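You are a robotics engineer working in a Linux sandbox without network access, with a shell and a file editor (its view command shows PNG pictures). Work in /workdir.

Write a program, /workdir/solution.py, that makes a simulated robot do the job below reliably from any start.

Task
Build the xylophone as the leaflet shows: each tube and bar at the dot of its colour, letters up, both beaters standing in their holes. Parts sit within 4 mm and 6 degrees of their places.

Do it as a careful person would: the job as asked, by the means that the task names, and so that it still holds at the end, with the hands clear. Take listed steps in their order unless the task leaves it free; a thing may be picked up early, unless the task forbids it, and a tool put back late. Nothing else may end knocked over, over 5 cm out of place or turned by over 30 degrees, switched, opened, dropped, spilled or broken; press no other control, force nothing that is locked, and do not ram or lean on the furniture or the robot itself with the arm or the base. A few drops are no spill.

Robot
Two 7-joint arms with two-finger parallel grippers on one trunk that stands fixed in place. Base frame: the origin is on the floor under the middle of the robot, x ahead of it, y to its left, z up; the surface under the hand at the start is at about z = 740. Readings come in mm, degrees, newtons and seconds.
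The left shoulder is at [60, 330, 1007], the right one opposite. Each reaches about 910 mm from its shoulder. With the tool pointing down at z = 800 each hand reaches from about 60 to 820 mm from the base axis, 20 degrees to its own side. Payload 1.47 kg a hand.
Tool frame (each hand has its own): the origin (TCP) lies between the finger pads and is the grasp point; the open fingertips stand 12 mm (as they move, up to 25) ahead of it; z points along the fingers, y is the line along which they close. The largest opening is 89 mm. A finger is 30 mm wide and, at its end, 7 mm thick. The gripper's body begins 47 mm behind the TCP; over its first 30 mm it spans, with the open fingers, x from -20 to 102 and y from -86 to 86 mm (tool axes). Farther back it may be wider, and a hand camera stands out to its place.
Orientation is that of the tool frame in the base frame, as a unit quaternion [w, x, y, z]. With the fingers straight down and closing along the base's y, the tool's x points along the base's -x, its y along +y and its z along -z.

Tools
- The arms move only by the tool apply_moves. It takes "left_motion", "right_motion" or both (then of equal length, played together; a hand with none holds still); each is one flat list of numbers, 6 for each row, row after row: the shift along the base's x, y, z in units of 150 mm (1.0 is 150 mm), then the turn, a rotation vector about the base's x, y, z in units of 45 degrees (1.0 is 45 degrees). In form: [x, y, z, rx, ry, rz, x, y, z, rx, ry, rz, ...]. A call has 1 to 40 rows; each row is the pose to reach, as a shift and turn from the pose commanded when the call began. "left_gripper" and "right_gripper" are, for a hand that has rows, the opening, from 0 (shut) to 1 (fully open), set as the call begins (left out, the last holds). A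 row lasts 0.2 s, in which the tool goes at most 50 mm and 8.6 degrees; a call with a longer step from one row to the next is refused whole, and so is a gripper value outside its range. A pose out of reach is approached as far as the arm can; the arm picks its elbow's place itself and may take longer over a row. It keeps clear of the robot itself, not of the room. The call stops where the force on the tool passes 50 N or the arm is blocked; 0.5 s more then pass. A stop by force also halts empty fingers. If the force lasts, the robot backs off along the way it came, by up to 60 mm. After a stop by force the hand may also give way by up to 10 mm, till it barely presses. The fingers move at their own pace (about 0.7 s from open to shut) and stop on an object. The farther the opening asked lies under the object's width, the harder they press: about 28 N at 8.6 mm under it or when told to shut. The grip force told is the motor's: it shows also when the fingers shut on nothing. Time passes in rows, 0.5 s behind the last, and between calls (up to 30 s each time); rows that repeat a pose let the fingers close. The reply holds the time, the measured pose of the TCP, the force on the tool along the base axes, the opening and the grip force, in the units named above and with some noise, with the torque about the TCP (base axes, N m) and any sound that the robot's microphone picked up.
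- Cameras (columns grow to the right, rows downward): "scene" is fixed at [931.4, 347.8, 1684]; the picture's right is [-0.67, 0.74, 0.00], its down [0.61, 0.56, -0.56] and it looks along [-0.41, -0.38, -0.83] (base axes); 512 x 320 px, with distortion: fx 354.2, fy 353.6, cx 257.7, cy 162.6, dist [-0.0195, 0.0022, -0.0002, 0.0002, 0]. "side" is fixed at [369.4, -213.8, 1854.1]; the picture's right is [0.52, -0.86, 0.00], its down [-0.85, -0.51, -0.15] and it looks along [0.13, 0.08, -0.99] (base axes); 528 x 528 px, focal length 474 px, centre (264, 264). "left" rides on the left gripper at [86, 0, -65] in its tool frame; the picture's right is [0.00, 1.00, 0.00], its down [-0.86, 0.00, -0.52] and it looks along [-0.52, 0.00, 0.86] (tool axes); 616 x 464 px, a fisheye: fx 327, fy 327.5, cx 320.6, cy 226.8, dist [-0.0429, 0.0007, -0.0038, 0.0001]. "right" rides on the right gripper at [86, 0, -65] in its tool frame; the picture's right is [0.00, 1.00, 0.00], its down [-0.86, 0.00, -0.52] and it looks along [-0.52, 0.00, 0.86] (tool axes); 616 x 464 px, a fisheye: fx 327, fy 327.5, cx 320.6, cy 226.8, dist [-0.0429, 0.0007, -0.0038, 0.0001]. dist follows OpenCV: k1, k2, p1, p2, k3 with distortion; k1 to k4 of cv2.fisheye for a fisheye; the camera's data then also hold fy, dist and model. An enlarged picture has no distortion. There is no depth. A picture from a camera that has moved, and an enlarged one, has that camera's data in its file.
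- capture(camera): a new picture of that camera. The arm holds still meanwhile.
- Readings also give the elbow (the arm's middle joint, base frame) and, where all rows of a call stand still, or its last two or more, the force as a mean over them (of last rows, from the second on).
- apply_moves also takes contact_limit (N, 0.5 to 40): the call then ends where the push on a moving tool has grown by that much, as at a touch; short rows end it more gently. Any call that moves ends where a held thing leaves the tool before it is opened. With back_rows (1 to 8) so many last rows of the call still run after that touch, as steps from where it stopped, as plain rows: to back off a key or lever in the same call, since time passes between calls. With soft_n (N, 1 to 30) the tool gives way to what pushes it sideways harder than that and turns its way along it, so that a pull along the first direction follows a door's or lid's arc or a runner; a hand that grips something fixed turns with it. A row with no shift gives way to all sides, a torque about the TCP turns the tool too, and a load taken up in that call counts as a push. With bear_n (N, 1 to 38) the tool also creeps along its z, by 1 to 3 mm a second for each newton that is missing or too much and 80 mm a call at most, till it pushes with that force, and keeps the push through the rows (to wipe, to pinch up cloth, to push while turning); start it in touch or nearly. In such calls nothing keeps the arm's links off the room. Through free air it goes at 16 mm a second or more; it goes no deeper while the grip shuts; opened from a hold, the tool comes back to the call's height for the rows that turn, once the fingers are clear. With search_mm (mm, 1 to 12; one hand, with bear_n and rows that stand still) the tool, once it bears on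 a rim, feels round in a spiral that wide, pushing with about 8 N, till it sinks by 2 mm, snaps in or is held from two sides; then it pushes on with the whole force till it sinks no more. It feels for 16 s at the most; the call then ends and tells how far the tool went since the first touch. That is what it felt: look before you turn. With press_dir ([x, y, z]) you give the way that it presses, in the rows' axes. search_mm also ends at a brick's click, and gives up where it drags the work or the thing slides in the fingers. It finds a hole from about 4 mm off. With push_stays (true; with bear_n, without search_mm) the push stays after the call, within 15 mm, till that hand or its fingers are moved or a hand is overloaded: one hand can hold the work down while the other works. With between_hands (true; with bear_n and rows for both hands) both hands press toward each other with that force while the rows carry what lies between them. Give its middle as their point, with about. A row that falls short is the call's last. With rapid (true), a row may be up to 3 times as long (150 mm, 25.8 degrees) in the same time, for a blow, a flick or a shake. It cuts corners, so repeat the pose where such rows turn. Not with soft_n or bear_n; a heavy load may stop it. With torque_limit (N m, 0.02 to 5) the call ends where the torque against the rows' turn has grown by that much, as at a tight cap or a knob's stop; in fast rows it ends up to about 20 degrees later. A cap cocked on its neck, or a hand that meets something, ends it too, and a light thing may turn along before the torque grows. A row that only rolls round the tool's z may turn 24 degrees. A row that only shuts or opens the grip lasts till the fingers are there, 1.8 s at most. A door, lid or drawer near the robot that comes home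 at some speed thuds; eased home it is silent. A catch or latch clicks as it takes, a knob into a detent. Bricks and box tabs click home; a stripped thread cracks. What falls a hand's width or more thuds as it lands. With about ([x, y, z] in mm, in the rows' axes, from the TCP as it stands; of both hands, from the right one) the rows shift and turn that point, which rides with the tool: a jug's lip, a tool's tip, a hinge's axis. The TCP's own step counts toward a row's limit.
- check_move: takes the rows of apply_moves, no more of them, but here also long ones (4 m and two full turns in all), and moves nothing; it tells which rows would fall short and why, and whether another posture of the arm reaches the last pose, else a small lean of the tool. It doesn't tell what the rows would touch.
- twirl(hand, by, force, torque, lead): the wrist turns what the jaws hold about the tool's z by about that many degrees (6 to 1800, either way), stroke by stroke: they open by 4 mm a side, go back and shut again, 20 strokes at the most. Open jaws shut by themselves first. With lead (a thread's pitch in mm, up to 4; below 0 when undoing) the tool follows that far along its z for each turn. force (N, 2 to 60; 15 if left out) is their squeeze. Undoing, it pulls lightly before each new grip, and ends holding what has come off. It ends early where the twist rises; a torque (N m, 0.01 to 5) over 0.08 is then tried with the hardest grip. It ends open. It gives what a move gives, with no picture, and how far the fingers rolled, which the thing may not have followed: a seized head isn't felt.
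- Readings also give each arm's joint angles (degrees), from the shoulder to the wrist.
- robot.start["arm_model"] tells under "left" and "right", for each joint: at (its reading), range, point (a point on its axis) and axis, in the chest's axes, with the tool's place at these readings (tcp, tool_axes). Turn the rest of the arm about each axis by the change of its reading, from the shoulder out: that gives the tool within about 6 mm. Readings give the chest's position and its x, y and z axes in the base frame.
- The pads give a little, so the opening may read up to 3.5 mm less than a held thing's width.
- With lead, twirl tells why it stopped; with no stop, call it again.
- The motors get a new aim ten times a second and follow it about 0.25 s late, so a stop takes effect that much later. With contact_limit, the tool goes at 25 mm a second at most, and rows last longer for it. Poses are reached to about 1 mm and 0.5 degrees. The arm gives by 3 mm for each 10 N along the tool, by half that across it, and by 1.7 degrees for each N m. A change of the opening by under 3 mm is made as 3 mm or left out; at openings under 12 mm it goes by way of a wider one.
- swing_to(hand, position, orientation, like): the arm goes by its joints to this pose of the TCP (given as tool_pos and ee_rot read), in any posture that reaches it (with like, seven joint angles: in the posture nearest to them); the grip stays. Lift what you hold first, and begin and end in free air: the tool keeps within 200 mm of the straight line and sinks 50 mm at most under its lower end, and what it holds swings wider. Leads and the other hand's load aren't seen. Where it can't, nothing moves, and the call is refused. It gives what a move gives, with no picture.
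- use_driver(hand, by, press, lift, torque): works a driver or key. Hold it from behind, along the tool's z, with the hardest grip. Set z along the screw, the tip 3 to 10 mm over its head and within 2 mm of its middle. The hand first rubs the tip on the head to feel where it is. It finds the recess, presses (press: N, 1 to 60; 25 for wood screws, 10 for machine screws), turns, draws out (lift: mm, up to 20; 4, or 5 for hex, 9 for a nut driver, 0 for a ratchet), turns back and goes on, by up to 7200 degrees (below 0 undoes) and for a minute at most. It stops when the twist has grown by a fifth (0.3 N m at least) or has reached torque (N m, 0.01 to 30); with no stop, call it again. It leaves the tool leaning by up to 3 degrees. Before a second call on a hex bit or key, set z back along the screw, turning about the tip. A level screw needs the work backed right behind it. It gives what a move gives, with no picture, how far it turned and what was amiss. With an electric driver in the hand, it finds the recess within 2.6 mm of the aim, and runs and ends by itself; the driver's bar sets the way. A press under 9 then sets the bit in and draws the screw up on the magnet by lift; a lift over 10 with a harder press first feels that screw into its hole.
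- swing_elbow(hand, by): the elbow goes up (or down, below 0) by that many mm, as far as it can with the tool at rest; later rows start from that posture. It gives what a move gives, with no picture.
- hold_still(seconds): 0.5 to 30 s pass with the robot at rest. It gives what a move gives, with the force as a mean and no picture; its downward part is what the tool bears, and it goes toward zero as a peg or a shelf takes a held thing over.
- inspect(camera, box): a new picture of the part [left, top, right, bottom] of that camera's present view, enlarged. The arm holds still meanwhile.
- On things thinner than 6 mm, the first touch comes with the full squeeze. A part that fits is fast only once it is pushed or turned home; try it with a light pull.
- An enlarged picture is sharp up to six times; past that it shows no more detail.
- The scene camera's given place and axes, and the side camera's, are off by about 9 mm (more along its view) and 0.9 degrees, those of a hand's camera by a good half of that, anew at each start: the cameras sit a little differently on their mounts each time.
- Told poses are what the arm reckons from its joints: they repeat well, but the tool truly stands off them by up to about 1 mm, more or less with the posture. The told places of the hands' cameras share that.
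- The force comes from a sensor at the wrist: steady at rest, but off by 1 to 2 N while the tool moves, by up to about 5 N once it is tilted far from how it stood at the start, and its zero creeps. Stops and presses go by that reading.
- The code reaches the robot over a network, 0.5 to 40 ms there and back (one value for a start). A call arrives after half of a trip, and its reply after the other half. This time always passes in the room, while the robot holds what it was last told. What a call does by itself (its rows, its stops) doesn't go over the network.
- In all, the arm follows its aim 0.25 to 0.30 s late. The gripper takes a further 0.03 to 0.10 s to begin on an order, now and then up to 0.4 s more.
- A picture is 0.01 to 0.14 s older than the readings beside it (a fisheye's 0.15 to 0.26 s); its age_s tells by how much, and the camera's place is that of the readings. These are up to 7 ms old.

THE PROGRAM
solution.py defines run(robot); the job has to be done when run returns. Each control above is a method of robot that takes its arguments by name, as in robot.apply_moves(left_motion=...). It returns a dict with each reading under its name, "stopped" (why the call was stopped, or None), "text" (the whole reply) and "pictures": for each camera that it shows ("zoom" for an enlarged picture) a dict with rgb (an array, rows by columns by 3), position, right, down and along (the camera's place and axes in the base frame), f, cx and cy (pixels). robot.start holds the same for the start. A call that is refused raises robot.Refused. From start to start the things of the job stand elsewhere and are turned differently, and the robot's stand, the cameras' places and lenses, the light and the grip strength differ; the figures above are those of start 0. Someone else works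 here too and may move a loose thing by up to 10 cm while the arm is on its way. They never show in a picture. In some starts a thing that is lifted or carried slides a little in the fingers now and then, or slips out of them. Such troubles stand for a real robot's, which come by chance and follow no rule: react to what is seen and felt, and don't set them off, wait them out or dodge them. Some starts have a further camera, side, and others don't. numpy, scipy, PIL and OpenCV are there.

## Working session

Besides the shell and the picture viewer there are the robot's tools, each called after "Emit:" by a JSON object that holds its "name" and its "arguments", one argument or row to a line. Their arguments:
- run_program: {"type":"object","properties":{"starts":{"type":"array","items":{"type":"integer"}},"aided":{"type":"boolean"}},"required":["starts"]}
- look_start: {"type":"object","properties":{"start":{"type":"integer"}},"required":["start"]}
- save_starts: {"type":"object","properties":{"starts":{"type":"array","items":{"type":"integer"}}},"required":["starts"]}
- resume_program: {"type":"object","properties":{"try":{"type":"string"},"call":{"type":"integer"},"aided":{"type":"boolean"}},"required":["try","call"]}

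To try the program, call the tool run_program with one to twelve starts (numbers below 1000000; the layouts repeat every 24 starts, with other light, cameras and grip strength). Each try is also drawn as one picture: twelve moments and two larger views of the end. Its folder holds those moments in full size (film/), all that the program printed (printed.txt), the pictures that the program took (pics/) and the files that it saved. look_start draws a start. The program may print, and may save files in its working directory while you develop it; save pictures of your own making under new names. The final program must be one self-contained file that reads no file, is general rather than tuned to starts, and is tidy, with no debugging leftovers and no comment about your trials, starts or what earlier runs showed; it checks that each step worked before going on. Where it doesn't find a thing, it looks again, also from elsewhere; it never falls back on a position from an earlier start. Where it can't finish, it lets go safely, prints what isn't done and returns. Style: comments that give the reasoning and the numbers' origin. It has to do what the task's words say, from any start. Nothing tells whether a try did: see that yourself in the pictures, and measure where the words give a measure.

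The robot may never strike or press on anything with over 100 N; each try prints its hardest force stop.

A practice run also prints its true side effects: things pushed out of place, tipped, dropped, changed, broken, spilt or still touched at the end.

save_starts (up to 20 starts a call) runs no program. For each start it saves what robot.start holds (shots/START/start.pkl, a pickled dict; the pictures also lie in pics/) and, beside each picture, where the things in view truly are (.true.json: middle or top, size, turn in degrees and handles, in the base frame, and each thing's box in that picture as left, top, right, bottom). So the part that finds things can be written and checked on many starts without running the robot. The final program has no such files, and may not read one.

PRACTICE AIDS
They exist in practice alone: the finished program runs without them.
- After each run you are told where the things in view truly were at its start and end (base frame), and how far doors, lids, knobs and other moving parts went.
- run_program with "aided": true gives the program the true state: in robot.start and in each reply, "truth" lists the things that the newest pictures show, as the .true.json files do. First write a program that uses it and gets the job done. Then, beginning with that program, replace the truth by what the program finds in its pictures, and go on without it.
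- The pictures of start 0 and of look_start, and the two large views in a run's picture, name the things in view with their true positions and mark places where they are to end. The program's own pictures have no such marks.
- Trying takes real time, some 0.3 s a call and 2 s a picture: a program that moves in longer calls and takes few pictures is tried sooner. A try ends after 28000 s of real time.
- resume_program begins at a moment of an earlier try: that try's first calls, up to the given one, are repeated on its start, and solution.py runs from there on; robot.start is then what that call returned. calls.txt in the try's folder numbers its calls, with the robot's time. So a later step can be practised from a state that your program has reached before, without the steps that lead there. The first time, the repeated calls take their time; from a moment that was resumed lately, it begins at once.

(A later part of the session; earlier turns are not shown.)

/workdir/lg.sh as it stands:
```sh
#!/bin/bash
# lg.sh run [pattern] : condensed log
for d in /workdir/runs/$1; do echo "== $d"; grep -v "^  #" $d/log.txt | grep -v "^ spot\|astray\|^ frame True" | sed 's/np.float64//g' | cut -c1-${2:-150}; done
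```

Emit:
{"name": "run_program", "arguments": {
  "starts": [132,133,134,135,136,137,138,139,140,141,142,143]
}}

```text
start 132: the program ran to its end; ended at 942 s after 500 calls; force stops 0; side effects: none; picture: runs/027_start132/film.png
truly, at the start (base frame, mm): xylophone frame middle [646.0, -81.0, 810.0], turned -169.0 degrees; red resonator middle [614.0, 326.0, 788.0], turned 72.0 degrees; red bar middle [649.0, -315.0, 760.0], turned -178.0 degrees; orange resonator middle [545.0, 245.0, 783.0], turned -90.0 degrees; orange bar middle [823.0, -310.0, 760.0], turned -178.0 degrees; yellow resonator middle [685.0, 245.0, 779.0], turned -90.0 degrees; yellow bar middle [533.0, -318.0, 760.0], turned -178.0 degrees; green resonator middle [496.0, 254.0, 769.0], turned -74.0 degrees; green bar middle [707.0, -313.0, 760.0], turned -178.0 degrees; blue resonator middle [684.0, 324.0, 771.0], turned -113.0 degrees; blue bar middle [591.0, -317.0, 760.0], turned -178.0 degrees; purple resonator middle [537.0, 132.0, 761.0], turned -77.0 degrees; purple bar middle [765.0, -311.0, 760.0], turned -178.0 degrees; xylophone beater middle [757.0, 327.0, 838.0], turned -90.0 degrees; xylophone beater middle [755.0, 245.0, 838.0], turned -90.0 degrees; tube board middle [645.0, 285.0, 762.0], turned -90.0 degrees
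truly, at the end (base frame, mm): xylophone frame middle [646.0, -81.0, 810.0], turned -169.0 degrees; red resonator middle [781.0, -54.0, 809.0], turned -2.0 degrees; red bar middle [781.0, -55.0, 865.0], turned 11.0 degrees; orange resonator middle [736.0, -62.0, 814.0], turned -20.0 degrees; orange bar middle [736.0, -63.0, 865.0], turned -169.0 degrees; yellow resonator middle [692.0, -72.0, 818.0], turned -124.0 degrees; yellow bar middle [692.0, -72.0, 865.0], turned -169.0 degrees; green resonator middle [646.0, -81.0, 823.0], turned -108.0 degrees; green bar middle [646.0, -81.0, 865.0], turned -169.0 degrees; blue resonator middle [601.0, -89.0, 826.0], turned -158.0 degrees; blue bar middle [600.0, -90.0, 865.0], turned -169.0 degrees; purple resonator middle [555.0, -99.0, 830.0], turned 160.0 degrees; purple bar middle [557.0, -98.0, 865.0], turned -169.0 degrees; xylophone beater middle [508.0, -142.0, 882.0], turned -109.0 degrees; xylophone beater middle [495.0, -74.0, 883.0], turned -94.0 degrees; recorder middle joint middle [517.0, 555.0, 760.0], turned -90.0 degrees
red bar: it can't be put there as it is held
orange bar: the right arm was stopped: stopped in row 5 (right hand): the held thing left the tool
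The xylophone is built.

start 133: the program ran to its end; ended at 815 s after 446 calls; force stops 0; side effects: none; picture: runs/027_start133/film.png
truly, at the start (base frame, mm): xylophone frame middle [679.0, 25.0, 810.0], turned -180.0 degrees; red resonator middle [696.0, 326.0, 788.0], turned -87.0 degrees; red bar middle [646.0, -289.0, 760.0], turned -177.0 degrees; orange resonator middle [559.0, 240.0, 783.0], turned -87.0 degrees; orange bar middle [820.0, -281.0, 760.0], turned -177.0 degrees; yellow resonator middle [734.0, 194.0, 774.0], turned 83.0 degrees; yellow bar middle [530.0, -295.0, 760.0], turned -177.0 degrees; green resonator middle [626.0, 323.0, 774.0], turned -87.0 degrees; green bar middle [708.0, -257.0, 760.0], turned 9.0 degrees; blue resonator middle [609.0, 376.0, 766.0], turned 103.0 degrees; blue bar middle [588.0, -292.0, 760.0], turned -177.0 degrees; purple resonator middle [551.0, 154.0, 761.0], turned 6.0 degrees; purple bar middle [762.0, -284.0, 760.0], turned -177.0 degrees; xylophone beater middle [767.0, 331.0, 838.0], turned -87.0 degrees; xylophone beater middle [769.0, 250.0, 838.0], turned -87.0 degrees; recorder middle joint middle [517.0, 555.0, 760.0], turned -90.0 degrees
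truly, at the end (base frame, mm): xylophone frame middle [679.0, 25.0, 810.0], turned -180.0 degrees; red resonator middle [817.0, 26.0, 809.0], turned -161.0 degrees; red bar middle [817.0, 25.0, 865.0], turned 0.0 degrees; orange resonator middle [771.0, 25.0, 814.0], turned -76.0 degrees; orange bar middle [770.0, 26.0, 865.0], turned -179.0 degrees; yellow resonator middle [724.0, 25.0, 818.0], turned 56.0 degrees; yellow bar middle [725.0, 25.0, 865.0], turned -180.0 degrees; green resonator middle [679.0, 25.0, 823.0], turned -131.0 degrees; green bar middle [679.0, 24.0, 865.0], turned 0.0 degrees; blue resonator middle [633.0, 24.0, 826.0], turned 76.0 degrees; blue bar middle [633.0, 25.0, 865.0], turned -180.0 degrees; purple resonator middle [587.0, 25.0, 830.0], turned 2.0 degrees; purple bar middle [587.0, 25.0, 865.0], turned 179.0 degrees; xylophone beater middle [534.0, -13.0, 883.0], turned -102.0 degrees; xylophone beater middle [531.0, 59.0, 882.0], turned -87.0 degrees; recorder middle joint middle [517.0, 555.0, 760.0], turned -90.0 degrees
The xylophone is built.

start 134: the program ran to its end; ended at 864 s after 418 calls; force stops 0; side effects: none; picture: runs/027_start134/film.png
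truly, at the start (base frame, mm): xylophone frame middle [660.0, 38.0, 810.0], turned -7.0 degrees; red resonator middle [734.0, 480.0, 783.0], turned 96.0 degrees; red bar middle [631.0, -230.0, 760.0], turned 180.0 degrees; orange resonator middle [684.0, 344.0, 783.0], turned -165.0 degrees; orange bar middle [814.0, -158.0, 756.0], turned -174.0 degrees; yellow resonator middle [691.0, 222.0, 774.0], turned -75.0 degrees; yellow bar middle [515.0, -230.0, 760.0], turned 180.0 degrees; green resonator middle [615.0, 425.0, 774.0], turned -90.0 degrees; green bar middle [689.0, -230.0, 760.0], turned 180.0 degrees; blue resonator middle [495.0, 453.0, 766.0], turned 130.0 degrees; blue bar middle [573.0, -230.0, 760.0], turned 180.0 degrees; purple resonator middle [564.0, 230.0, 761.0], turned -21.0 degrees; purple bar middle [747.0, -230.0, 760.0], turned 180.0 degrees; xylophone beater middle [757.0, 427.0, 838.0], turned -90.0 degrees; xylophone beater middle [755.0, 345.0, 837.0], turned -90.0 degrees; recorder middle joint middle [517.0, 655.0, 760.0], turned -90.0 degrees
truly, at the end (base frame, mm): xylophone frame middle [660.0, 38.0, 810.0], turned -7.0 degrees; red resonator middle [522.0, 54.0, 809.0], turned 57.0 degrees; red bar middle [522.0, 54.0, 865.0], turned 173.0 degrees; orange resonator middle [568.0, 49.0, 814.0], turned -82.0 degrees; orange bar middle [568.0, 48.0, 865.0], turned 174.0 degrees; yellow resonator middle [615.0, 43.0, 818.0], turned -97.0 degrees; yellow bar middle [614.0, 43.0, 865.0], turned 174.0 degrees; green resonator middle [659.0, 38.0, 823.0], turned -82.0 degrees; green bar middle [660.0, 37.0, 865.0], turned 174.0 degrees; blue resonator middle [705.0, 32.0, 826.0], turned -171.0 degrees; blue bar middle [705.0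, 33.0, 865.0], turned 173.0 degrees; purple resonator middle [751.0, 28.0, 830.0], turned -130.0 degrees; purple bar middle [752.0, 27.0, 865.0], turned 173.0 degrees; xylophone beater middle [800.0, -12.0, 883.0], turned -113.0 degrees; xylophone beater middle [811.0, 53.0, 883.0], turned -82.0 degrees; recorder foot joint middle [580.0, 580.0, 762.0], turned -90.0 degrees
blue tube: the left arm was stopped: stopped in row 5 (left hand): the held thing left the tool
blue tube: the left arm was stopped: stopped in row 11 (left hand): the held thing left the tool
The xylophone is built.

start 135: the program ran to its end; ended at 651 s after 374 calls; force stops 0; side effects: none; picture: runs/027_start135/film.png
truly, at the start (base frame, mm): xylophone frame middle [639.0, -58.0, 810.0], turned 155.0 degrees; red resonator middle [713.0, 332.0, 783.0], turned -58.0 degrees; red bar middle [641.0, -309.0, 757.0], turned 0.0 degrees; orange resonator middle [545.0, 195.0, 783.0], turned -90.0 degrees; orange bar middle [816.0, -381.0, 760.0], turned 178.0 degrees; yellow resonator middle [586.0, 139.0, 774.0], turned -129.0 degrees; yellow bar middle [526.0, -372.0, 760.0], turned 178.0 degrees; green resonator middle [615.0, 275.0, 774.0], turned -90.0 degrees; green bar middle [700.0, -378.0, 760.0], turned 178.0 degrees; blue resonator middle [525.0, 331.0, 766.0], turned -115.0 degrees; blue bar middle [584.0, -374.0, 760.0], turned 178.0 degrees; purple resonator middle [615.0, 195.0, 766.0], turned -90.0 degrees; purple bar middle [758.0, -379.0, 760.0], turned 178.0 degrees; xylophone beater middle [757.0, 276.0, 838.0], turned -90.0 degrees; xylophone beater middle [755.0, 194.0, 838.0], turned -90.0 degrees; recorder middle joint middle [517.0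, 505.0, 760.0], turned -90.0 degrees
truly, at the end (base frame, mm): xylophone frame middle [639.0, -58.0, 810.0], turned 155.0 degrees; red resonator middle [764.0, -116.0, 809.0], turned -72.0 degrees; red bar middle [764.0, -116.0, 865.0], turned -25.0 degrees; orange resonator middle [723.0, -97.0, 814.0], turned -100.0 degrees; orange bar middle [723.0, -97.0, 865.0], turned 154.0 degrees; yellow resonator middle [681.0, -77.0, 818.0], turned -122.0 degrees; yellow bar middle [681.0, -78.0, 865.0], turned 155.0 degrees; green resonator middle [640.0, -58.0, 823.0], turned -115.0 degrees; green bar middle [639.0, -57.0, 865.0], turned 155.0 degrees; blue resonator middle [598.0, -38.0, 826.0], turned -144.0 degrees; blue bar middle [599.0, -38.0, 865.0], turned 155.0 degrees; purple resonator middle [556.0, -18.0, 830.0], turned -115.0 degrees; purple bar middle [556.0, -18.0, 865.0], turned 155.0 degrees; xylophone beater middle [490.0, -28.0, 883.0], turned -116.0 degrees; xylophone beater middle [520.0, 37.0, 883.0], turned -100.0 degrees; recorder middle joint middle [517.0, 505.0, 760.0], turned -90.0 degrees
The xylophone is built.

start 136: the program ran to its end; ended at 665 s after 378 calls; force stops 0; side effects: none; picture: runs/027_start136/film.png
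truly, at the start (base frame, mm): xylophone frame middle [548.0, 5.0, 810.0], turned -166.0 degrees; red resonator middle [563.0, 410.0, 783.0], turned 28.0 degrees; red bar middle [529.0, -256.0, 760.0], turned -175.0 degrees; orange resonator middle [456.0, 172.0, 778.0], turned -21.0 degrees; orange bar middle [702.0, -242.0, 760.0], turned -175.0 degrees; yellow resonator middle [571.0, 184.0, 774.0], turned -163.0 degrees; yellow bar middle [414.0, -266.0, 760.0], turned -175.0 degrees; green resonator middle [483.0, 360.0, 774.0], turned -95.0 degrees; green bar middle [587.0, -251.0, 760.0], turned -175.0 degrees; blue resonator middle [413.0, 366.0, 771.0], turned -95.0 degrees; blue bar middle [471.0, -261.0, 760.0], turned -175.0 degrees; purple resonator middle [476.0, 280.0, 766.0], turned -95.0 degrees; purple bar middle [645.0, -247.0, 760.0], turned -175.0 degrees; xylophone beater middle [624.0, 349.0, 838.0], turned -95.0 degrees; xylophone beater middle [615.0, 267.0, 838.0], turned -95.0 degrees; bar board middle [558.0, -254.0, 746.0], turned -85.0 degrees
truly, at the end (base frame, mm): xylophone frame middle [548.0, 5.0, 810.0], turned -166.0 degrees; red resonator middle [682.0, 39.0, 809.0], turned -2.0 degrees; red bar middle [682.0, 39.0, 865.0], turned -166.0 degrees; orange resonator middle [638.0, 29.0, 814.0], turned -39.0 degrees; orange bar middle [637.0, 27.0, 865.0], turned -166.0 degrees; yellow resonator middle [593.0, 16.0, 818.0], turned -178.0 degrees; yellow bar middle [593.0, 16.0, 865.0], turned -166.0 degrees; green resonator middle [548.0, 6.0, 823.0], turned -128.0 degrees; green bar middle [548.0, 5.0, 865.0], turned -166.0 degrees; blue resonator middle [503.0, -6.0, 826.0], turned -143.0 degrees; blue bar middle [503.0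, -6.0, 865.0], turned -165.0 degrees; purple resonator middle [459.0, -17.0, 830.0], turned -67.0 degrees; purple bar middle [458.0, -17.0, 865.0], turned -165.0 degrees; xylophone beater middle [399.0, 3.0, 883.0], turned -111.0 degrees; xylophone beater middle [416.0, -66.0, 883.0], turned -126.0 degrees; recorder foot joint middle [479.0, 530.0, 762.0], turned -90.0 degrees
The xylophone is built.

start 137: the program ran to its end; ended at 795 s after 442 calls; force stops 0; side effects: none; picture: runs/027_start137/film.png
truly, at the start (base frame, mm): xylophone frame middle [556.0, -1.0, 810.0], turned 173.0 degrees; red resonator middle [585.0, 325.0, 788.0], turned -90.0 degrees; red bar middle [526.0, -270.0, 760.0], turned 168.0 degrees; orange resonator middle [465.0, 156.0, 778.0], turned -130.0 degrees; orange bar middle [715.0, -242.0, 757.0], turned -4.0 degrees; yellow resonator middle [558.0, 187.0, 774.0], turned -146.0 degrees; yellow bar middle [412.0, -246.0, 760.0], turned 168.0 degrees; green resonator middle [515.0, 325.0, 774.0], turned -90.0 degrees; green bar middle [583.0, -242.0, 759.0], turned 171.0 degrees; blue resonator middle [445.0, 325.0, 771.0], turned -90.0 degrees; blue bar middle [469.0, -258.0, 760.0], turned 168.0 degrees; purple resonator middle [515.0, 245.0, 766.0], turned -90.0 degrees; purple bar middle [639.0, -293.0, 760.0], turned 168.0 degrees; xylophone beater middle [655.0, 324.0, 838.0], turned -90.0 degrees; xylophone beater middle [655.0, 245.0, 837.0], turned -90.0 degrees; bar board middle [554.0, -276.0, 746.0], turned -102.0 degrees
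truly, at the end (base frame, mm): xylophone frame middle [556.0, -1.0, 810.0], turned 173.0 degrees; red resonator middle [693.0, -19.0, 809.0], turned -128.0 degrees; red bar middle [693.0, -18.0, 865.0], turned 173.0 degrees; orange resonator middle [647.0, -12.0, 814.0], turned -141.0 degrees; orange bar middle [647.0, -12.0, 865.0], turned -8.0 degrees; yellow resonator middle [601.0, -6.0, 818.0], turned -156.0 degrees; yellow bar middle [602.0, -7.0, 865.0], turned 173.0 degrees; green resonator middle [556.0, -1.0, 823.0], turned -97.0 degrees; green bar middle [557.0, -2.0, 865.0], turned 173.0 degrees; blue resonator middle [511.0, 5.0, 826.0], turned -111.0 degrees; blue bar middle [510.0, 5.0, 865.0], turned 173.0 degrees; purple resonator middle [465.0, 10.0, 830.0], turned -82.0 degrees; purple bar middle [465.0, 11.0, 865.0], turned 172.0 degrees; xylophone beater middle [414.0, 53.0, 883.0], turned -98.0 degrees; xylophone beater middle [406.0, -16.0, 882.0], turned -113.0 degrees; recorder foot joint middle [480.0, 480.0, 762.0], turned -90.0 degrees
blue tube: the left arm was stopped: stopped in row 13 (left hand): the held thing left the tool
orange bar: the right arm was stopped: stopped in row 7 (right hand): the held thing left the tool
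purple bar: the right arm was stopped: stopped in row 5 (right hand): the held thing left the tool
The xylophone is built.

start 138: the program ran to its end; ended at 668 s after 372 calls; force stops 0; side effects: none; picture: runs/027_start138/film.png
truly, at the start (base frame, mm): xylophone frame middle [614.0, 30.0, 810.0], turned -86.0 degrees; red resonator middle [566.0, 430.0, 783.0], turned -29.0 degrees; red bar middle [599.0, -279.0, 760.0], turned 180.0 degrees; orange resonator middle [488.0, 184.0, 778.0], turned 64.0 degrees; orange bar middle [773.0, -177.0, 754.0], turned -175.0 degrees; yellow resonator middle [635.0, 295.0, 779.0], turned -90.0 degrees; yellow bar middle [483.0, -279.0, 760.0], turned 180.0 degrees; green resonator middle [565.0, 375.0, 774.0], turned -90.0 degrees; green bar middle [657.0, -279.0, 760.0], turned 180.0 degrees; blue resonator middle [495.0, 375.0, 771.0], turned -90.0 degrees; blue bar middle [541.0, -279.0, 760.0], turned 180.0 degrees; purple resonator middle [565.0, 295.0, 766.0], turned -90.0 degrees; purple bar middle [715.0, -279.0, 760.0], turned 180.0 degrees; xylophone beater middle [705.0, 374.0, 838.0], turned -90.0 degrees; xylophone beater middle [705.0, 295.0, 837.0], turned -90.0 degrees; tube board middle [595.0, 335.0, 762.0], turned -90.0 degrees
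truly, at the end (base frame, mm): xylophone frame middle [614.0, 30.0, 810.0], turned -86.0 degrees; red resonator middle [603.0, 168.0, 809.0], turned -56.0 degrees; red bar middle [604.0, 168.0, 865.0], turned 94.0 degrees; orange resonator middle [607.0, 123.0, 814.0], turned 48.0 degrees; orange bar middle [607.0, 121.0, 865.0], turned 94.0 degrees; yellow resonator middle [611.0, 76.0, 818.0], turned -116.0 degrees; yellow bar middle [611.0, 76.0, 865.0], turned 94.0 degrees; green resonator middle [614.0, 30.0, 823.0], turned -117.0 degrees; green bar middle [614.0, 30.0, 865.0], turned 95.0 degrees; blue resonator middle [617.0, -17.0, 826.0], turned 109.0 degrees; blue bar middle [617.0, -16.0, 865.0], turned 94.0 degrees; purple resonator middle [621.0, -61.0, 830.0], turned 3.0 degrees; purple bar middle [621.0, -62.0, 865.0], turned 93.0 degrees; xylophone beater middle [589.0, -119.0, 883.0], turned -101.0 degrees; xylophone beater middle [659.0, -115.0, 882.0], turned -102.0 degrees; recorder foot joint middle [530.0, 530.0, 762.0], turned -90.0 degrees
The xylophone is built.

start 139: the program ran to its end; ended at 741 s after 402 calls; force stops 0; side effects: none; picture: runs/027_start139/film.png
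truly, at the start (base frame, mm): xylophone frame middle [666.0, -5.0, 810.0], turned -13.0 degrees; red resonator middle [660.0, 299.0, 788.0], turned -79.0 degrees; red bar middle [632.0, -322.0, 760.0], turned -177.0 degrees; orange resonator middle [538.0, 194.0, 783.0], turned -79.0 degrees; orange bar middle [805.0, -313.0, 760.0], turned -177.0 degrees; yellow resonator middle [675.0, 221.0, 779.0], turned -79.0 degrees; yellow bar middle [516.0, -329.0, 760.0], turned -177.0 degrees; green resonator middle [744.0, 400.0, 769.0], turned -87.0 degrees; green bar middle [678.0, -213.0, 754.0], turned 180.0 degrees; blue resonator middle [522.0, 273.0, 771.0], turned -79.0 degrees; blue bar middle [574.0, -326.0, 760.0], turned -177.0 degrees; purple resonator middle [606.0, 207.0, 766.0], turned -79.0 degrees; purple bar middle [739.0, -269.0, 759.0], turned -2.0 degrees; xylophone beater middle [728.0, 313.0, 837.0], turned -79.0 degrees; xylophone beater middle [744.0, 234.0, 837.0], turned -79.0 degrees; tube board middle [628.0, 252.0, 762.0], turned -79.0 degrees
truly, at the end (base frame, mm): xylophone frame middle [666.0, -5.0, 810.0], turned -13.0 degrees; red resonator middle [531.0, 25.0, 809.0], turned -78.0 degrees; red bar middle [531.0, 24.0, 865.0], turned 167.0 degrees; orange resonator middle [576.0, 14.0, 814.0], turned -134.0 degrees; orange bar middle [577.0, 15.0, 865.0], turned -12.0 degrees; yellow resonator middle [621.0, 5.0, 818.0], turned -74.0 degrees; yellow bar middle [622.0, 5.0, 865.0], turned 167.0 degrees; green resonator middle [666.0, -5.0, 823.0], turned -87.0 degrees; green bar middle [666.0, -5.0, 865.0], turned 168.0 degrees; blue resonator middle [710.0, -15.0, 826.0], turned -18.0 degrees; blue bar middle [710.0, -16.0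, 865.0], turned 167.0 degrees; purple resonator middle [755.0, -26.0, 830.0], turned -78.0 degrees; purple bar middle [755.0, -26.0, 865.0], turned -12.0 degrees; xylophone beater middle [817.0, -4.0, 882.0], turned -91.0 degrees; xylophone beater middle [801.0, -72.0, 883.0], turned -91.0 degrees; recorder middle joint middle [517.0, 555.0, 760.0], turned -90.0 degrees
orange tube: the left arm was stopped: stopped in row 5 (left hand): the held thing left the tool
The xylophone is built.

start 140: the program ran to its end; ended at 1191 s after 568 calls; force stops 0; side effects: rec head was pushed out of place; picture: runs/027_start140/film.png
truly, at the start (base frame, mm): xylophone frame middle [580.0, -123.0, 810.0], turned 81.0 degrees; red resonator middle [605.0, 279.0, 783.0], turned -24.0 degrees; red bar middle [631.0, -430.0, 760.0], turned 180.0 degrees; orange resonator middle [544.0, 146.0, 783.0], turned -91.0 degrees; orange bar middle [805.0, -430.0, 760.0], turned 180.0 degrees; yellow resonator middle [684.0, 143.0, 779.0], turned -91.0 degrees; yellow bar middle [515.0, -430.0, 760.0], turned 180.0 degrees; green resonator middle [616.0, 224.0, 774.0], turned -91.0 degrees; green bar middle [689.0, -430.0, 760.0], turned 180.0 degrees; blue resonator middle [546.0, 226.0, 771.0], turned -91.0 degrees; blue bar middle [573.0, -430.0, 760.0], turned 180.0 degrees; purple resonator middle [749.0, 46.0, 761.0], turned -44.0 degrees; purple bar middle [747.0, -430.0, 760.0], turned 180.0 degrees; xylophone beater middle [757.0, 223.0, 838.0], turned -91.0 degrees; xylophone beater middle [754.0, 142.0, 838.0], turned -91.0 degrees
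truly, at the end (base frame, mm): xylophone frame middle [580.0, -123.0, 810.0], turned 81.0 degrees; red resonator middle [559.0, -259.0, 809.0], turned 76.0 degrees; red bar middle [560.0, -259.0, 865.0], turned -99.0 degrees; orange resonator middle [567.0, -214.0, 814.0], turned 140.0 degrees; orange bar middle [566.0, -214.0, 865.0], turned 82.0 degrees; yellow resonator middle [574.0, -169.0, 818.0], turned -98.0 degrees; yellow bar middle [574.0, -169.0, 865.0], turned -98.0 degrees; green resonator middle [581.0, -124.0, 823.0], turned -98.0 degrees; green bar middle [581.0, -123.0, 865.0], turned 81.0 degrees; blue resonator middle [587.0, -78.0, 826.0], turned -113.0 degrees; blue bar middle [588.0, -77.0, 865.0], turned -99.0 degrees; purple resonator middle [595.0, -32.0, 830.0], turned -52.0 degrees; purple bar middle [594.0, -32.0, 865.0], turned -99.0 degrees; xylophone beater middle [637.0, 17.0, 883.0], turned -99.0 degrees; xylophone beater middle [567.0, 27.0, 882.0], turned -99.0 degrees; recorder middle joint middle [503.0, 460.0, 760.0], turned -93.0 degrees
red tube: the left arm was stopped: stopped in row 4 (left hand): the held thing left the tool
red tube: the fingers met something on the way down
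red tube: the fingers met something on the way down
red tube: the fingers met something on the way down
red tube: the fingers met something on the way down
red tube: the fingers met something on the way down
red tube: the fingers met something on the way down
red tube: the fingers met something on the way down
red tube: the fingers met something on the way down
green bar: the right arm was stopped: stopped in row 5 (right hand): the held thing left the tool
The xylophone is built.

start 141: the program ran to its end; ended at 747 s after 389 calls; force stops 0; side effects: none; picture: runs/027_start141/film.png
truly, at the start (base frame, mm): xylophone frame middle [571.0, -19.0, 810.0], turned 75.0 degrees; red resonator middle [722.0, 380.0, 783.0], turned -41.0 degrees; red bar middle [581.0, -330.0, 760.0], turned 180.0 degrees; orange resonator middle [495.0, 245.0, 783.0], turned -90.0 degrees; orange bar middle [755.0, -330.0, 760.0], turned 180.0 degrees; yellow resonator middle [635.0, 245.0, 779.0], turned -90.0 degrees; yellow bar middle [465.0, -330.0, 760.0], turned 180.0 degrees; green resonator middle [565.0, 325.0, 774.0], turned -90.0 degrees; green bar middle [639.0, -330.0, 760.0], turned 180.0 degrees; blue resonator middle [495.0, 325.0, 771.0], turned -90.0 degrees; blue bar middle [523.0, -330.0, 760.0], turned 180.0 degrees; purple resonator middle [718.0, 188.0, 761.0], turned -5.0 degrees; purple bar middle [697.0, -330.0, 760.0], turned 180.0 degrees; xylophone beater middle [707.0, 327.0, 838.0], turned -90.0 degrees; xylophone beater middle [705.0, 244.0, 838.0], turned -90.0 degrees; recorder head joint middle [530.0, 597.0, 763.0], turned -90.0 degrees
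truly, at the end (base frame, mm): xylophone frame middle [571.0, -19.0, 810.0], turned 75.0 degrees; red resonator middle [536.0, -153.0, 809.0], turned 5.0 degrees; red bar middle [536.0, -153.0, 865.0], turned 75.0 degrees; orange resonator middle [548.0, -108.0, 814.0], turned -104.0 degrees; orange bar middle [547.0, -108.0, 865.0], turned -104.0 degrees; yellow resonator middle [559.0, -64.0, 818.0], turned -104.0 degrees; yellow bar middle [558.0, -64.0, 865.0], turned -105.0 degrees; green resonator middle [570.0, -19.0, 823.0], turned -90.0 degrees; green bar middle [570.0, -19.0, 865.0], turned -105.0 degrees; blue resonator middle [583.0, 26.0, 826.0], turned -90.0 degrees; blue bar middle [582.0, 26.0, 865.0], turned -105.0 degrees; purple resonator middle [594.0, 70.0, 830.0], turned 89.0 degrees; purple bar middle [594.0, 70.0, 865.0], turned -105.0 degrees; xylophone beater middle [576.0, 130.0, 883.0], turned -90.0 degrees; xylophone beater middle [644.0, 115.0, 883.0], turned -90.0 degrees; recorder foot joint middle [530.0, 480.0, 762.0], turned -90.0 degrees
The xylophone is built.

start 142: the program ran to its end; ended at 1252 s after 606 calls; force stops 0; side effects: none; picture: runs/027_start142/film.png
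truly, at the start (base frame, mm): xylophone frame middle [539.0, -102.0, 810.0], turned -87.0 degrees; red resonator middle [715.0, 275.0, 783.0], turned 180.0 degrees; red bar middle [578.0, -409.0, 760.0], turned 176.0 degrees; orange resonator middle [516.0, 129.0, 783.0], turned -87.0 degrees; orange bar middle [751.0, -422.0, 760.0], turned 176.0 degrees; yellow resonator middle [686.0, 22.0, 774.0], turned -147.0 degrees; yellow bar middle [462.0, -401.0, 760.0], turned 176.0 degrees; green resonator middle [581.0, 213.0, 774.0], turned -87.0 degrees; green bar middle [628.0, -370.0, 759.0], turned -6.0 degrees; blue resonator middle [517.0, 266.0, 766.0], turned -107.0 degrees; blue bar middle [520.0, -405.0, 760.0], turned 176.0 degrees; purple resonator middle [586.0, 133.0, 766.0], turned -87.0 degrees; purple bar middle [693.0, -418.0, 760.0], turned 176.0 degrees; xylophone beater middle [722.0, 223.0, 838.0], turned -87.0 degrees; xylophone beater middle [725.0, 141.0, 838.0], turned -87.0 degrees; recorder middle joint middle [467.0, 455.0, 760.0], turned -90.0 degrees
truly, at the end (base frame, mm): xylophone frame middle [539.0, -102.0, 810.0], turned -87.0 degrees; red resonator middle [530.0, 36.0, 809.0], turned 153.0 degrees; red bar middle [530.0, 35.0, 865.0], turned 93.0 degrees; orange resonator middle [533.0, -10.0, 814.0], turned -82.0 degrees; orange bar middle [534.0, -9.0, 865.0], turned 94.0 degrees; yellow resonator middle [536.0, -56.0, 818.0], turned -145.0 degrees; yellow bar middle [537.0, -55.0, 865.0], turned 93.0 degrees; green resonator middle [539.0, -101.0, 823.0], turned -122.0 degrees; green bar middle [539.0, -103.0, 865.0], turned -87.0 degrees; blue resonator middle [542.0, -148.0, 826.0], turned -159.0 degrees; blue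 bar middle [542.0, -147.0, 865.0], turned -86.0 degrees; purple resonator middle [545.0, -193.0, 830.0], turned -159.0 degrees; purple bar middle [545.0, -194.0, 865.0], turned -87.0 degrees; xylophone beater middle [513.0, -250.0, 883.0], turned -98.0 degrees; xylophone beater middle [585.0, -248.0, 883.0], turned -143.0 degrees; recorder middle joint middle [470.0, 454.0, 760.0], turned -89.0 degrees
green tube: the left arm was stopped: stopped in row 5 (left hand): the held thing left the tool
blue tube: the left arm was stopped: stopped in row 5 (left hand): the held thing left the tool
purple tube: the left arm was stopped: stopped in row 5 (left hand): the held thing left the tool
blue bar: the right arm was stopped: stopped in row 10 (right hand): the held thing left the tool
The xylophone is built.

start 143: the program ran to its end; ended at 823 s after 481 calls; force stops 0; side effects: none; picture: runs/027_start143/film.png
truly, at the start (base frame, mm): xylophone frame middle [670.0, -29.0, 810.0], turned -180.0 degrees; red resonator middle [685.0, 275.0, 788.0], turned -90.0 degrees; red bar middle [639.0, -357.0, 760.0], turned 176.0 degrees; orange resonator middle [599.0, 118.0, 778.0], turned -122.0 degrees; orange bar middle [829.0, -303.0, 757.0], turned 5.0 degrees; yellow resonator middle [535.0, 91.0, 774.0], turned -158.0 degrees; yellow bar middle [523.0, -350.0, 760.0], turned 176.0 degrees; green resonator middle [515.0, 329.0, 769.0], turned -49.0 degrees; green bar middle [696.0, -360.0, 760.0], turned 176.0 degrees; blue resonator middle [639.0, 331.0, 766.0], turned -79.0 degrees; blue bar middle [581.0, -353.0, 760.0], turned 176.0 degrees; purple resonator middle [732.0, 99.0, 761.0], turned -30.0 degrees; purple bar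 middle [754.0, -364.0, 760.0], turned 176.0 degrees; xylophone beater middle [755.0, 275.0, 837.0], turned -90.0 degrees; xylophone beater middle [755.0, 195.0, 837.0], turned -90.0 degrees; bar board middle [667.0, -359.0, 746.0], turned -94.0 degrees
truly, at the end (base frame, mm): xylophone frame middle [670.0, -29.0, 810.0], turned -180.0 degrees; red resonator middle [808.0, -29.0, 809.0], turned -135.0 degrees; red bar middle [807.0, -27.0, 865.0], turned -180.0 degrees; orange resonator middle [762.0, -28.0, 814.0], turned -157.0 degrees; orange bar middle [762.0, -28.0, 865.0], turned 0.0 degrees; yellow resonator middle [717.0, -28.0, 818.0], turned -131.0 degrees; yellow bar middle [716.0, -29.0, 865.0], turned 180.0 degrees; green resonator middle [670.0, -29.0, 823.0], turned -59.0 degrees; green bar middle [670.0, -29.0, 865.0], turned -180.0 degrees; blue resonator middle [624.0, -29.0, 826.0], turned 0.0 degrees; blue bar middle [623.0, -29.0, 865.0], turned 180.0 degrees; purple resonator middle [578.0, -30.0, 830.0], turned -57.0 degrees; purple bar middle [579.0, -29.0, 865.0], turned -180.0 degrees; xylophone beater middle [525.0, -66.0, 883.0], turned -105.0 degrees; xylophone beater middle [525.0, 4.0, 883.0], turned -90.0 degrees; recorder middle joint middle [517.0, 505.0, 760.0], turned -90.0 degrees
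purple tube: it doesn't go in
The xylophone is built.
```

```bash
cd /workdir; export OMP_NUM_THREADS=1
./lg.sh 027_start140 130 | sed -n '/INSTALL red tube/,/INSTALL orange tube/p'; sed -n '/INSTALL red tube/,/INSTALL orange tube/p' runs/027_start140/log.txt | grep "contact_limit\|bear_n" | cut -c1-140 | sed 's/ q \[.*//'
```

```text
INSTALL red tube call 62 cpu 26
 close v17 0.94 [605 279 827] 
 PICK 2.5 l az45 tilt41 lean-0 open 49 direct
SETBACK #71 the left arm was stopped: stopped in row 4 (left hand): the held thing left the tool
 SPOT v19 red tube 0.97 [619 377 767] 
 close v20 0.87 [623 380 757] 
 close v21 0.94 [623 379 757] 
 PICK 6.4 l az110 tilt-39 lean-2 open 49 direct
SETBACK #94 the fingers met something on the way down
 close v23 0.93 [623 380 757] 
 PICK 8.8 l az-70 tilt60 lean2 open 49 direct
SETBACK #109 the fingers met something on the way down
 close v25 0.95 [623 379 758] 
 close v26 0.94 [623 379 757] 
 PICK 9.7 l az109 tilt-32 lean13 open 49 direct
SETBACK #126 the fingers met something on the way down
 close v28 0.83 [622 379 757] 
 DRAG 1.0 l az-10 tilt0 lean0 [1 20 0]
 close v29 0.9 [620 395 757] 
 close v30 0.93 [619 395 757] 
 PICK 7.9 l az108 tilt-39 lean9 open 49 direct
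SETBACK #152 the fingers met something on the way down
 close v32 0.91 [620 396 758] 
 PICK 9.3 l az-71 tilt60 lean6 open 49 direct
SETBACK #167 the fingers met something on the way down
 close v34 0.95 [620 396 758] 
 PICK 10.5 l az109 tilt-17 lean-6 open 49 direct
SETBACK #182 the fingers met something on the way down
 close v36 0.91 [621 395 759] 
 DRAG 2.4 l az-11 tilt0 lean0 [-15 45 0]
 close v37 0.94 [615 440 757] 
 close v38 0.96 [615 439 757] 
 PICK 7.2 l az99 tilt-39 lean-7 open 49 direct
SETBACK #208 the fingers met something on the way down
 close v40 0.97 [615 438 757] 
 PICK 8.4 l az99 tilt-32 lean8 open 49 direct
SETBACK #223 the fingers met something on the way down
 close v42 0.91 [615 439 757] 
 PICK 9.3 l az-80 tilt60 lean7 open 49 direct
 grip v43 0.92/146 best0.92 [-1.1 0 1.8 -0.1 0 0.1] 
 grip v44 0.93/146 best0.94 [0.3 0.3 0.1 0 0.1 0] 
 peck in az157 tilt-27 lean-0
 let go [560 -260 856] tilt 0
 CHECK v45 red tube 0.96 [0.4 -0.1 0.1 -0.1 0 0] 
INSTALL orange tube call 254 cpu 244
  #68 l apply n14 {'contact_limit': 6, 'left_gripper': 0.55} [599.0, 272.3, 837.6] F [-0.3, -0.1, -0.1] w 48.9
  #94 l apply n16 {'contact_limit': 6, 'left_gripper': 0.55} [622.3, 388.8, 786.1] F [-0.6, 0.1, 1.3] w 48.9
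  #109 l apply n14 {'contact_limit': 6, 'left_gripper': 0.55} [623.0, 383.4, 783.3] F [-0.4, 0.0, 0.6] w 48.9
  #126 l apply n14 {'contact_limit': 6, 'left_gripper': 0.55} [615.5, 375.6, 794.5] F [-0.1, -0.2, 0.1] w 48.9
  #143 l apply n16 {'contact_limit': 5} [638.2, 338.3, 793.2] F [-0.2, 0.0, 0.4] w 0.0
  #144 l apply n6 {'bear_n': 6, 'press_dir': [0, 0, -1]} [639.5, 355.8, 792.1] F [-1.0, -2.9, 5.9] w 0.0
  #152 l apply n14 {'contact_limit': 6, 'left_gripper': 0.55} [610.3, 401.9, 798.6] F [0.1, 0.2, 0.1] w 49.5
  #167 l apply n14 {'contact_limit': 6, 'left_gripper': 0.55} [619.7, 407.5, 785.7] F [-0.3, 0.2, 1.1] w 49.2
  #182 l apply n14 {'contact_limit': 6, 'left_gripper': 0.55} [626.1, 391.8, 784.7] F [-1.0, -0.3, 0.8] w 48.9
  #199 l apply n17 {'contact_limit': 5} [634.9, 354.8, 792.5] F [-0.5, 0.1, 0.4] w 0.0
  #200 l apply n12 {'bear_n': 6, 'press_dir': [0, 0, -1]} [621.3, 398.4, 792.3] F [1.5, -1.7, 5.2] w 0.0
  #208 l apply n16 {'contact_limit': 6, 'left_gripper': 0.55} [618.3, 449.2, 780.9] F [0.4, 0.5, 0.3] w 48.9
  #223 l apply n14 {'contact_limit': 6, 'left_gripper': 0.55} [613.2, 434.4, 779.5] F [-0.4, 0.5, 0.6] w 48.9
  #238 l apply n15 {'contact_limit': 6, 'left_gripper': 0.55} [615.7, 450.8, 775.8] F [0.7, -0.2, 0.2] w 48.9
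  #249 l apply n10 {'contact_limit': 5} [542.5, -253.3, 929.0] F [0.0, -0.1, -0.8] w 32.7
  #250 l apply n18 {'contact_limit': 6} [542.7, -252.9, 869.1] F [-0.1, 0.0, -0.7] w 32.7
```

```bash
cd /workdir; ls; wc -l src/*.py; cat src/f_plan.py
```

```text
G.pkl
R.npy
base.py
build.py
cal.pkl
cal2.pkl
cam.py
camb.py
dbg.py
dev_tail.py
dz.py
e1.py
e2.py
ed.py
fh.py
geo.py
kin.py
lg.sh
lib.py
mkres.py
moved.py
new.pkl
o1.txt
o2.txt
old.pkl
p1.py
p2.py
p3.py
p4.py
p5.py
pics
res.py
runs
shots
solution.py
src
src_022
src_ctx2
src_ctx3
src_ctx4
src_ctx5
src_ctx6
src_ctx7
src_ctx8
src_ctx9
start0
t1.py
t10.py
t11.py
t12.py
t13.py
t14.py
t15.py
t16.py
t17.py
t18.py
t19.py
t2.py
t20.py
t21.py
t22.py
t23.py
t24.py
t25.py
t26.py
t27.py
t28.py
t29.py
t3.py
t30.py
t31.py
t32.py
t33.py
t34.py
t35.py
t36.py
t37.py
t38.py
t39.py
t4.py
t40.py
t41.py
t42.py
t43.py
t44.py
t45.py
t46.py
t47.py
t48.py
t49.py
t5.py
t50.py
t5a.txt
t5b.txt
t6.py
t7.py
t8.py
t9.py
tipres.pkl
tipres3.pkl
tipres4.pkl
tipres6.pkl
tips.pkl
tools.py
v
x1.py
x2.py
x3.py
   147 src/a_head.py
   251 src/b_view.py
   122 src/c_frame.py
   457 src/d_parts.py
   228 src/e_arm.py
   132 src/f_plan.py
   323 src/g_scene.py
   442 src/h_job.py
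  2102 total


# ---------------------------------------------------------------- choosing a grip

HOVER = 60.0        # above the grip: the fingers are clear and the camera is close
SLACKEN = 6.0       # the fingers open by this much to let go; bars lie only 14 mm apart
# Where parts may be left: 50 mm inside the table's near and right edges, and before the leaflet.
ROOM = Solid(np.eye(4), (495, -320, 0), (820, 500, 2000))
HANDY = 700.0       # beyond this x, the hands reach only some of the grips

# The tool's pose at the part and the fingers' opening on the way there. Then either a grip (with
# the puts on the table, if it can't go to its place directly) or the shift by which it is dragged.
Plan = namedtuple("Plan", "cost arm tool opening grip stands drag", defaults=(None, None, None))
# The part's pose when it is down, and how far above that it may be, or is to be, let go.
Put = namedtuple("Put", "cost goal drop")


def cheapest(options, examine, bound=np.inf):
    """Examines (least possible cost, option) pairs in turn till none can beat the best."""
    best = None
    for least, option in sorted(options, key=lambda pair: pair[0]):
        if least >= bound:
            break
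        result = examine(least, option, bound)
        if result and result.cost < bound:
            best, bound = result, result.cost
    return best


def effort(arm, start, T, lift):
    """The arm's strain at T and above it. Turning costs a little, so that a choice is kept."""
    strain = arm.strain(T)
    if strain == np.inf:
        return strain
    return max(strain, arm.strain(raised(T, lift))) + norm(gap(start, T)[3:]) / 150


def reluctance(part, T):
    """What has failed once would likely fail again."""
    return 7 * sum(norm(gap(T, missed)) < 20 for missed in part.missed)


def best_pick(arm, part, grip, solids, bound):
    def examine(cost, option, _):
        T, wider = option
        if arm.room([T], grip.span, solids) < 0.5:
            return None
        if wider and clearance(part.points(raised(T @ grip.T, 5)), solids) < 3:
            return None
        for margin in (16, 8):
            opening = min(grip.span + wider + margin, OPEN)
            free = arm.room([backed(T, d) for d in (0, 18, 40, 80)], opening, solids)
            if free > 1.5:
                cost += 2 * ramp(free, 6, 1.5) + ramp(margin, 16, 8) + reluctance(part, T)
                return Plan(cost, arm, T, opening, grip)
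        return None

    options = []
    for spin, skew in itertools.product(part.spins, [s for s in part.skews if abs(s) / 6 < bound]):
        T = part.T @ turn(Z, spin) @ inv(grip.T)
        if skew:
            pivot = pose(apply(T, (-8 * np.sign(T[2, 0]), 0, 18)))      # where the pads meet it
            T = pivot @ turn(Z, skew) @ inv(pivot) @ T
        options.append((abs(skew) / 6 + effort(arm, arm.tool, T, part.lift), (T, 0.75 * abs(skew))))
    return cheapest(options, examine, bound)


def best_put(arm, start, part, grip, puts, solids, bound=np.inf):
    """The best of the puts, spun as suits the arm and let go as low as the hand has room for."""
    def examine(cost, put, _):
        for drop in np.arange(0, put.drop + 0.1, 2):
            T = raised(put.goal, drop) @ inv(grip.T)
            way_out = (backed(T, d) for d in (0, 12, 30, 60))
            if all(arm.room([P], grip.span + SLACKEN, solids) > 1.5 for P in way_out):
                cost += reluctance(part, put.goal @ inv(grip.T))
                return Put(cost + drop / 5 + 4 * arm.flips(start, T), put.goal, drop)
        return None

    options = []
    for spin in part.spins:
        spun = turn(Z, spin)
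        hand = spun @ inv(grip.T)
        options += [(put.cost + effort(arm, start, put.goal @ hand, part.travel + 10),
                     put._replace(goal=put.goal @ spun)) for put in puts if put.cost < bound]
    return cheapest(options, examine, bound)


def best_drag(arm, part, solids):
    """A way to draw the part into the open, with the shut fingers' tips pressed on its top."""
    points = part.points(part.T)
    middle, lowest = points.mean(0), points[:, 2].min()
    axis = np.linalg.svd(points - middle, full_matrices=False)[2][0]
    along, extent = heading(axis), (points - middle) @ axis
    # What it rests on is not in its way.
    beside = [s for s in solids if s.high[2] > lowest + 6]

    def gaps(shift):
        return clearance((points + shift)[:, None], beside, 50)

    def examine(cost, option, _):
        T, shift = option
        way = [pose(shift * t) @ T for t in (0.3, 0.6, 1)]
        if arm.strain(way[-1]) < np.inf and arm.room(way, 0, solids) > 2:
            return Plan(cost, arm, T, 14, drag=shift)
        return None

    # Where to: not into anything or off the deck, and best to an open, handy spot that is new.
    shifts, tight = [], np.clip(gaps(0).min(), -8, 0) - 2
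    for yaw, distance in itertools.product(along + np.arange(0, 360, 22.5), (20, 48, 90)):
        shift = turn(Z, yaw)[:3, 0] * distance
        goal, cramped = middle + shift, 50 - gaps(shift).mean()
        borne = clearance(np.array([[*goal[:2], lowest - 50]]), solids) < -10
        if borne and all(gaps(shift * t).min() > tight for t in np.linspace(0.2, 1, 5)):
            outlying = max(0, ROOM.distance(goal) + 20, goal[0] - HANDY - 40)
            again = sum(norm(goal - spot) < 30 for spot in part.stood)
            shifts.append((cramped / 2 + outlying / 5 + distance / 20 + 10 * again, shift))
    # How: with the hand's lowest point on its middle, or else near one of its ends.
    options = []
    for yaw, tilt, lean in itertools.product(along + np.arange(0, 360, 30), (0, 31, 50, -20),
                                             (0, 22, -22, 40, -40)):
        axes = tool_axes(yaw, tilt, lean)
        hand = apply(axes, hand_points(0))
        tip = hand[hand[:, 2] < hand[:, 2].min() + 1].mean(0)
        for extra, at in zip((2, 0, 2), np.linspace(extent.min() + 12, extent.max() - 12, 3)):
            top = np.r_[(middle + at * axis)[:2], points[np.abs(extent - at) < 8, 2].max()]
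            T = pose(top - tip) @ axes
            least = extra + abs(tilt) / 60 + abs(lean) / 20 + effort(arm, arm.tool, T, HOVER)
            if (least < np.inf and arm.room([T], 0, solids) > 2
                    and arm.room([backed(T, HOVER)], 14, solids) > 2):
                least += reluctance(part, T)
                options += [(least + cost, (T, shift)) for cost, shift in shifts]
    return cheapest(options, examine)
```

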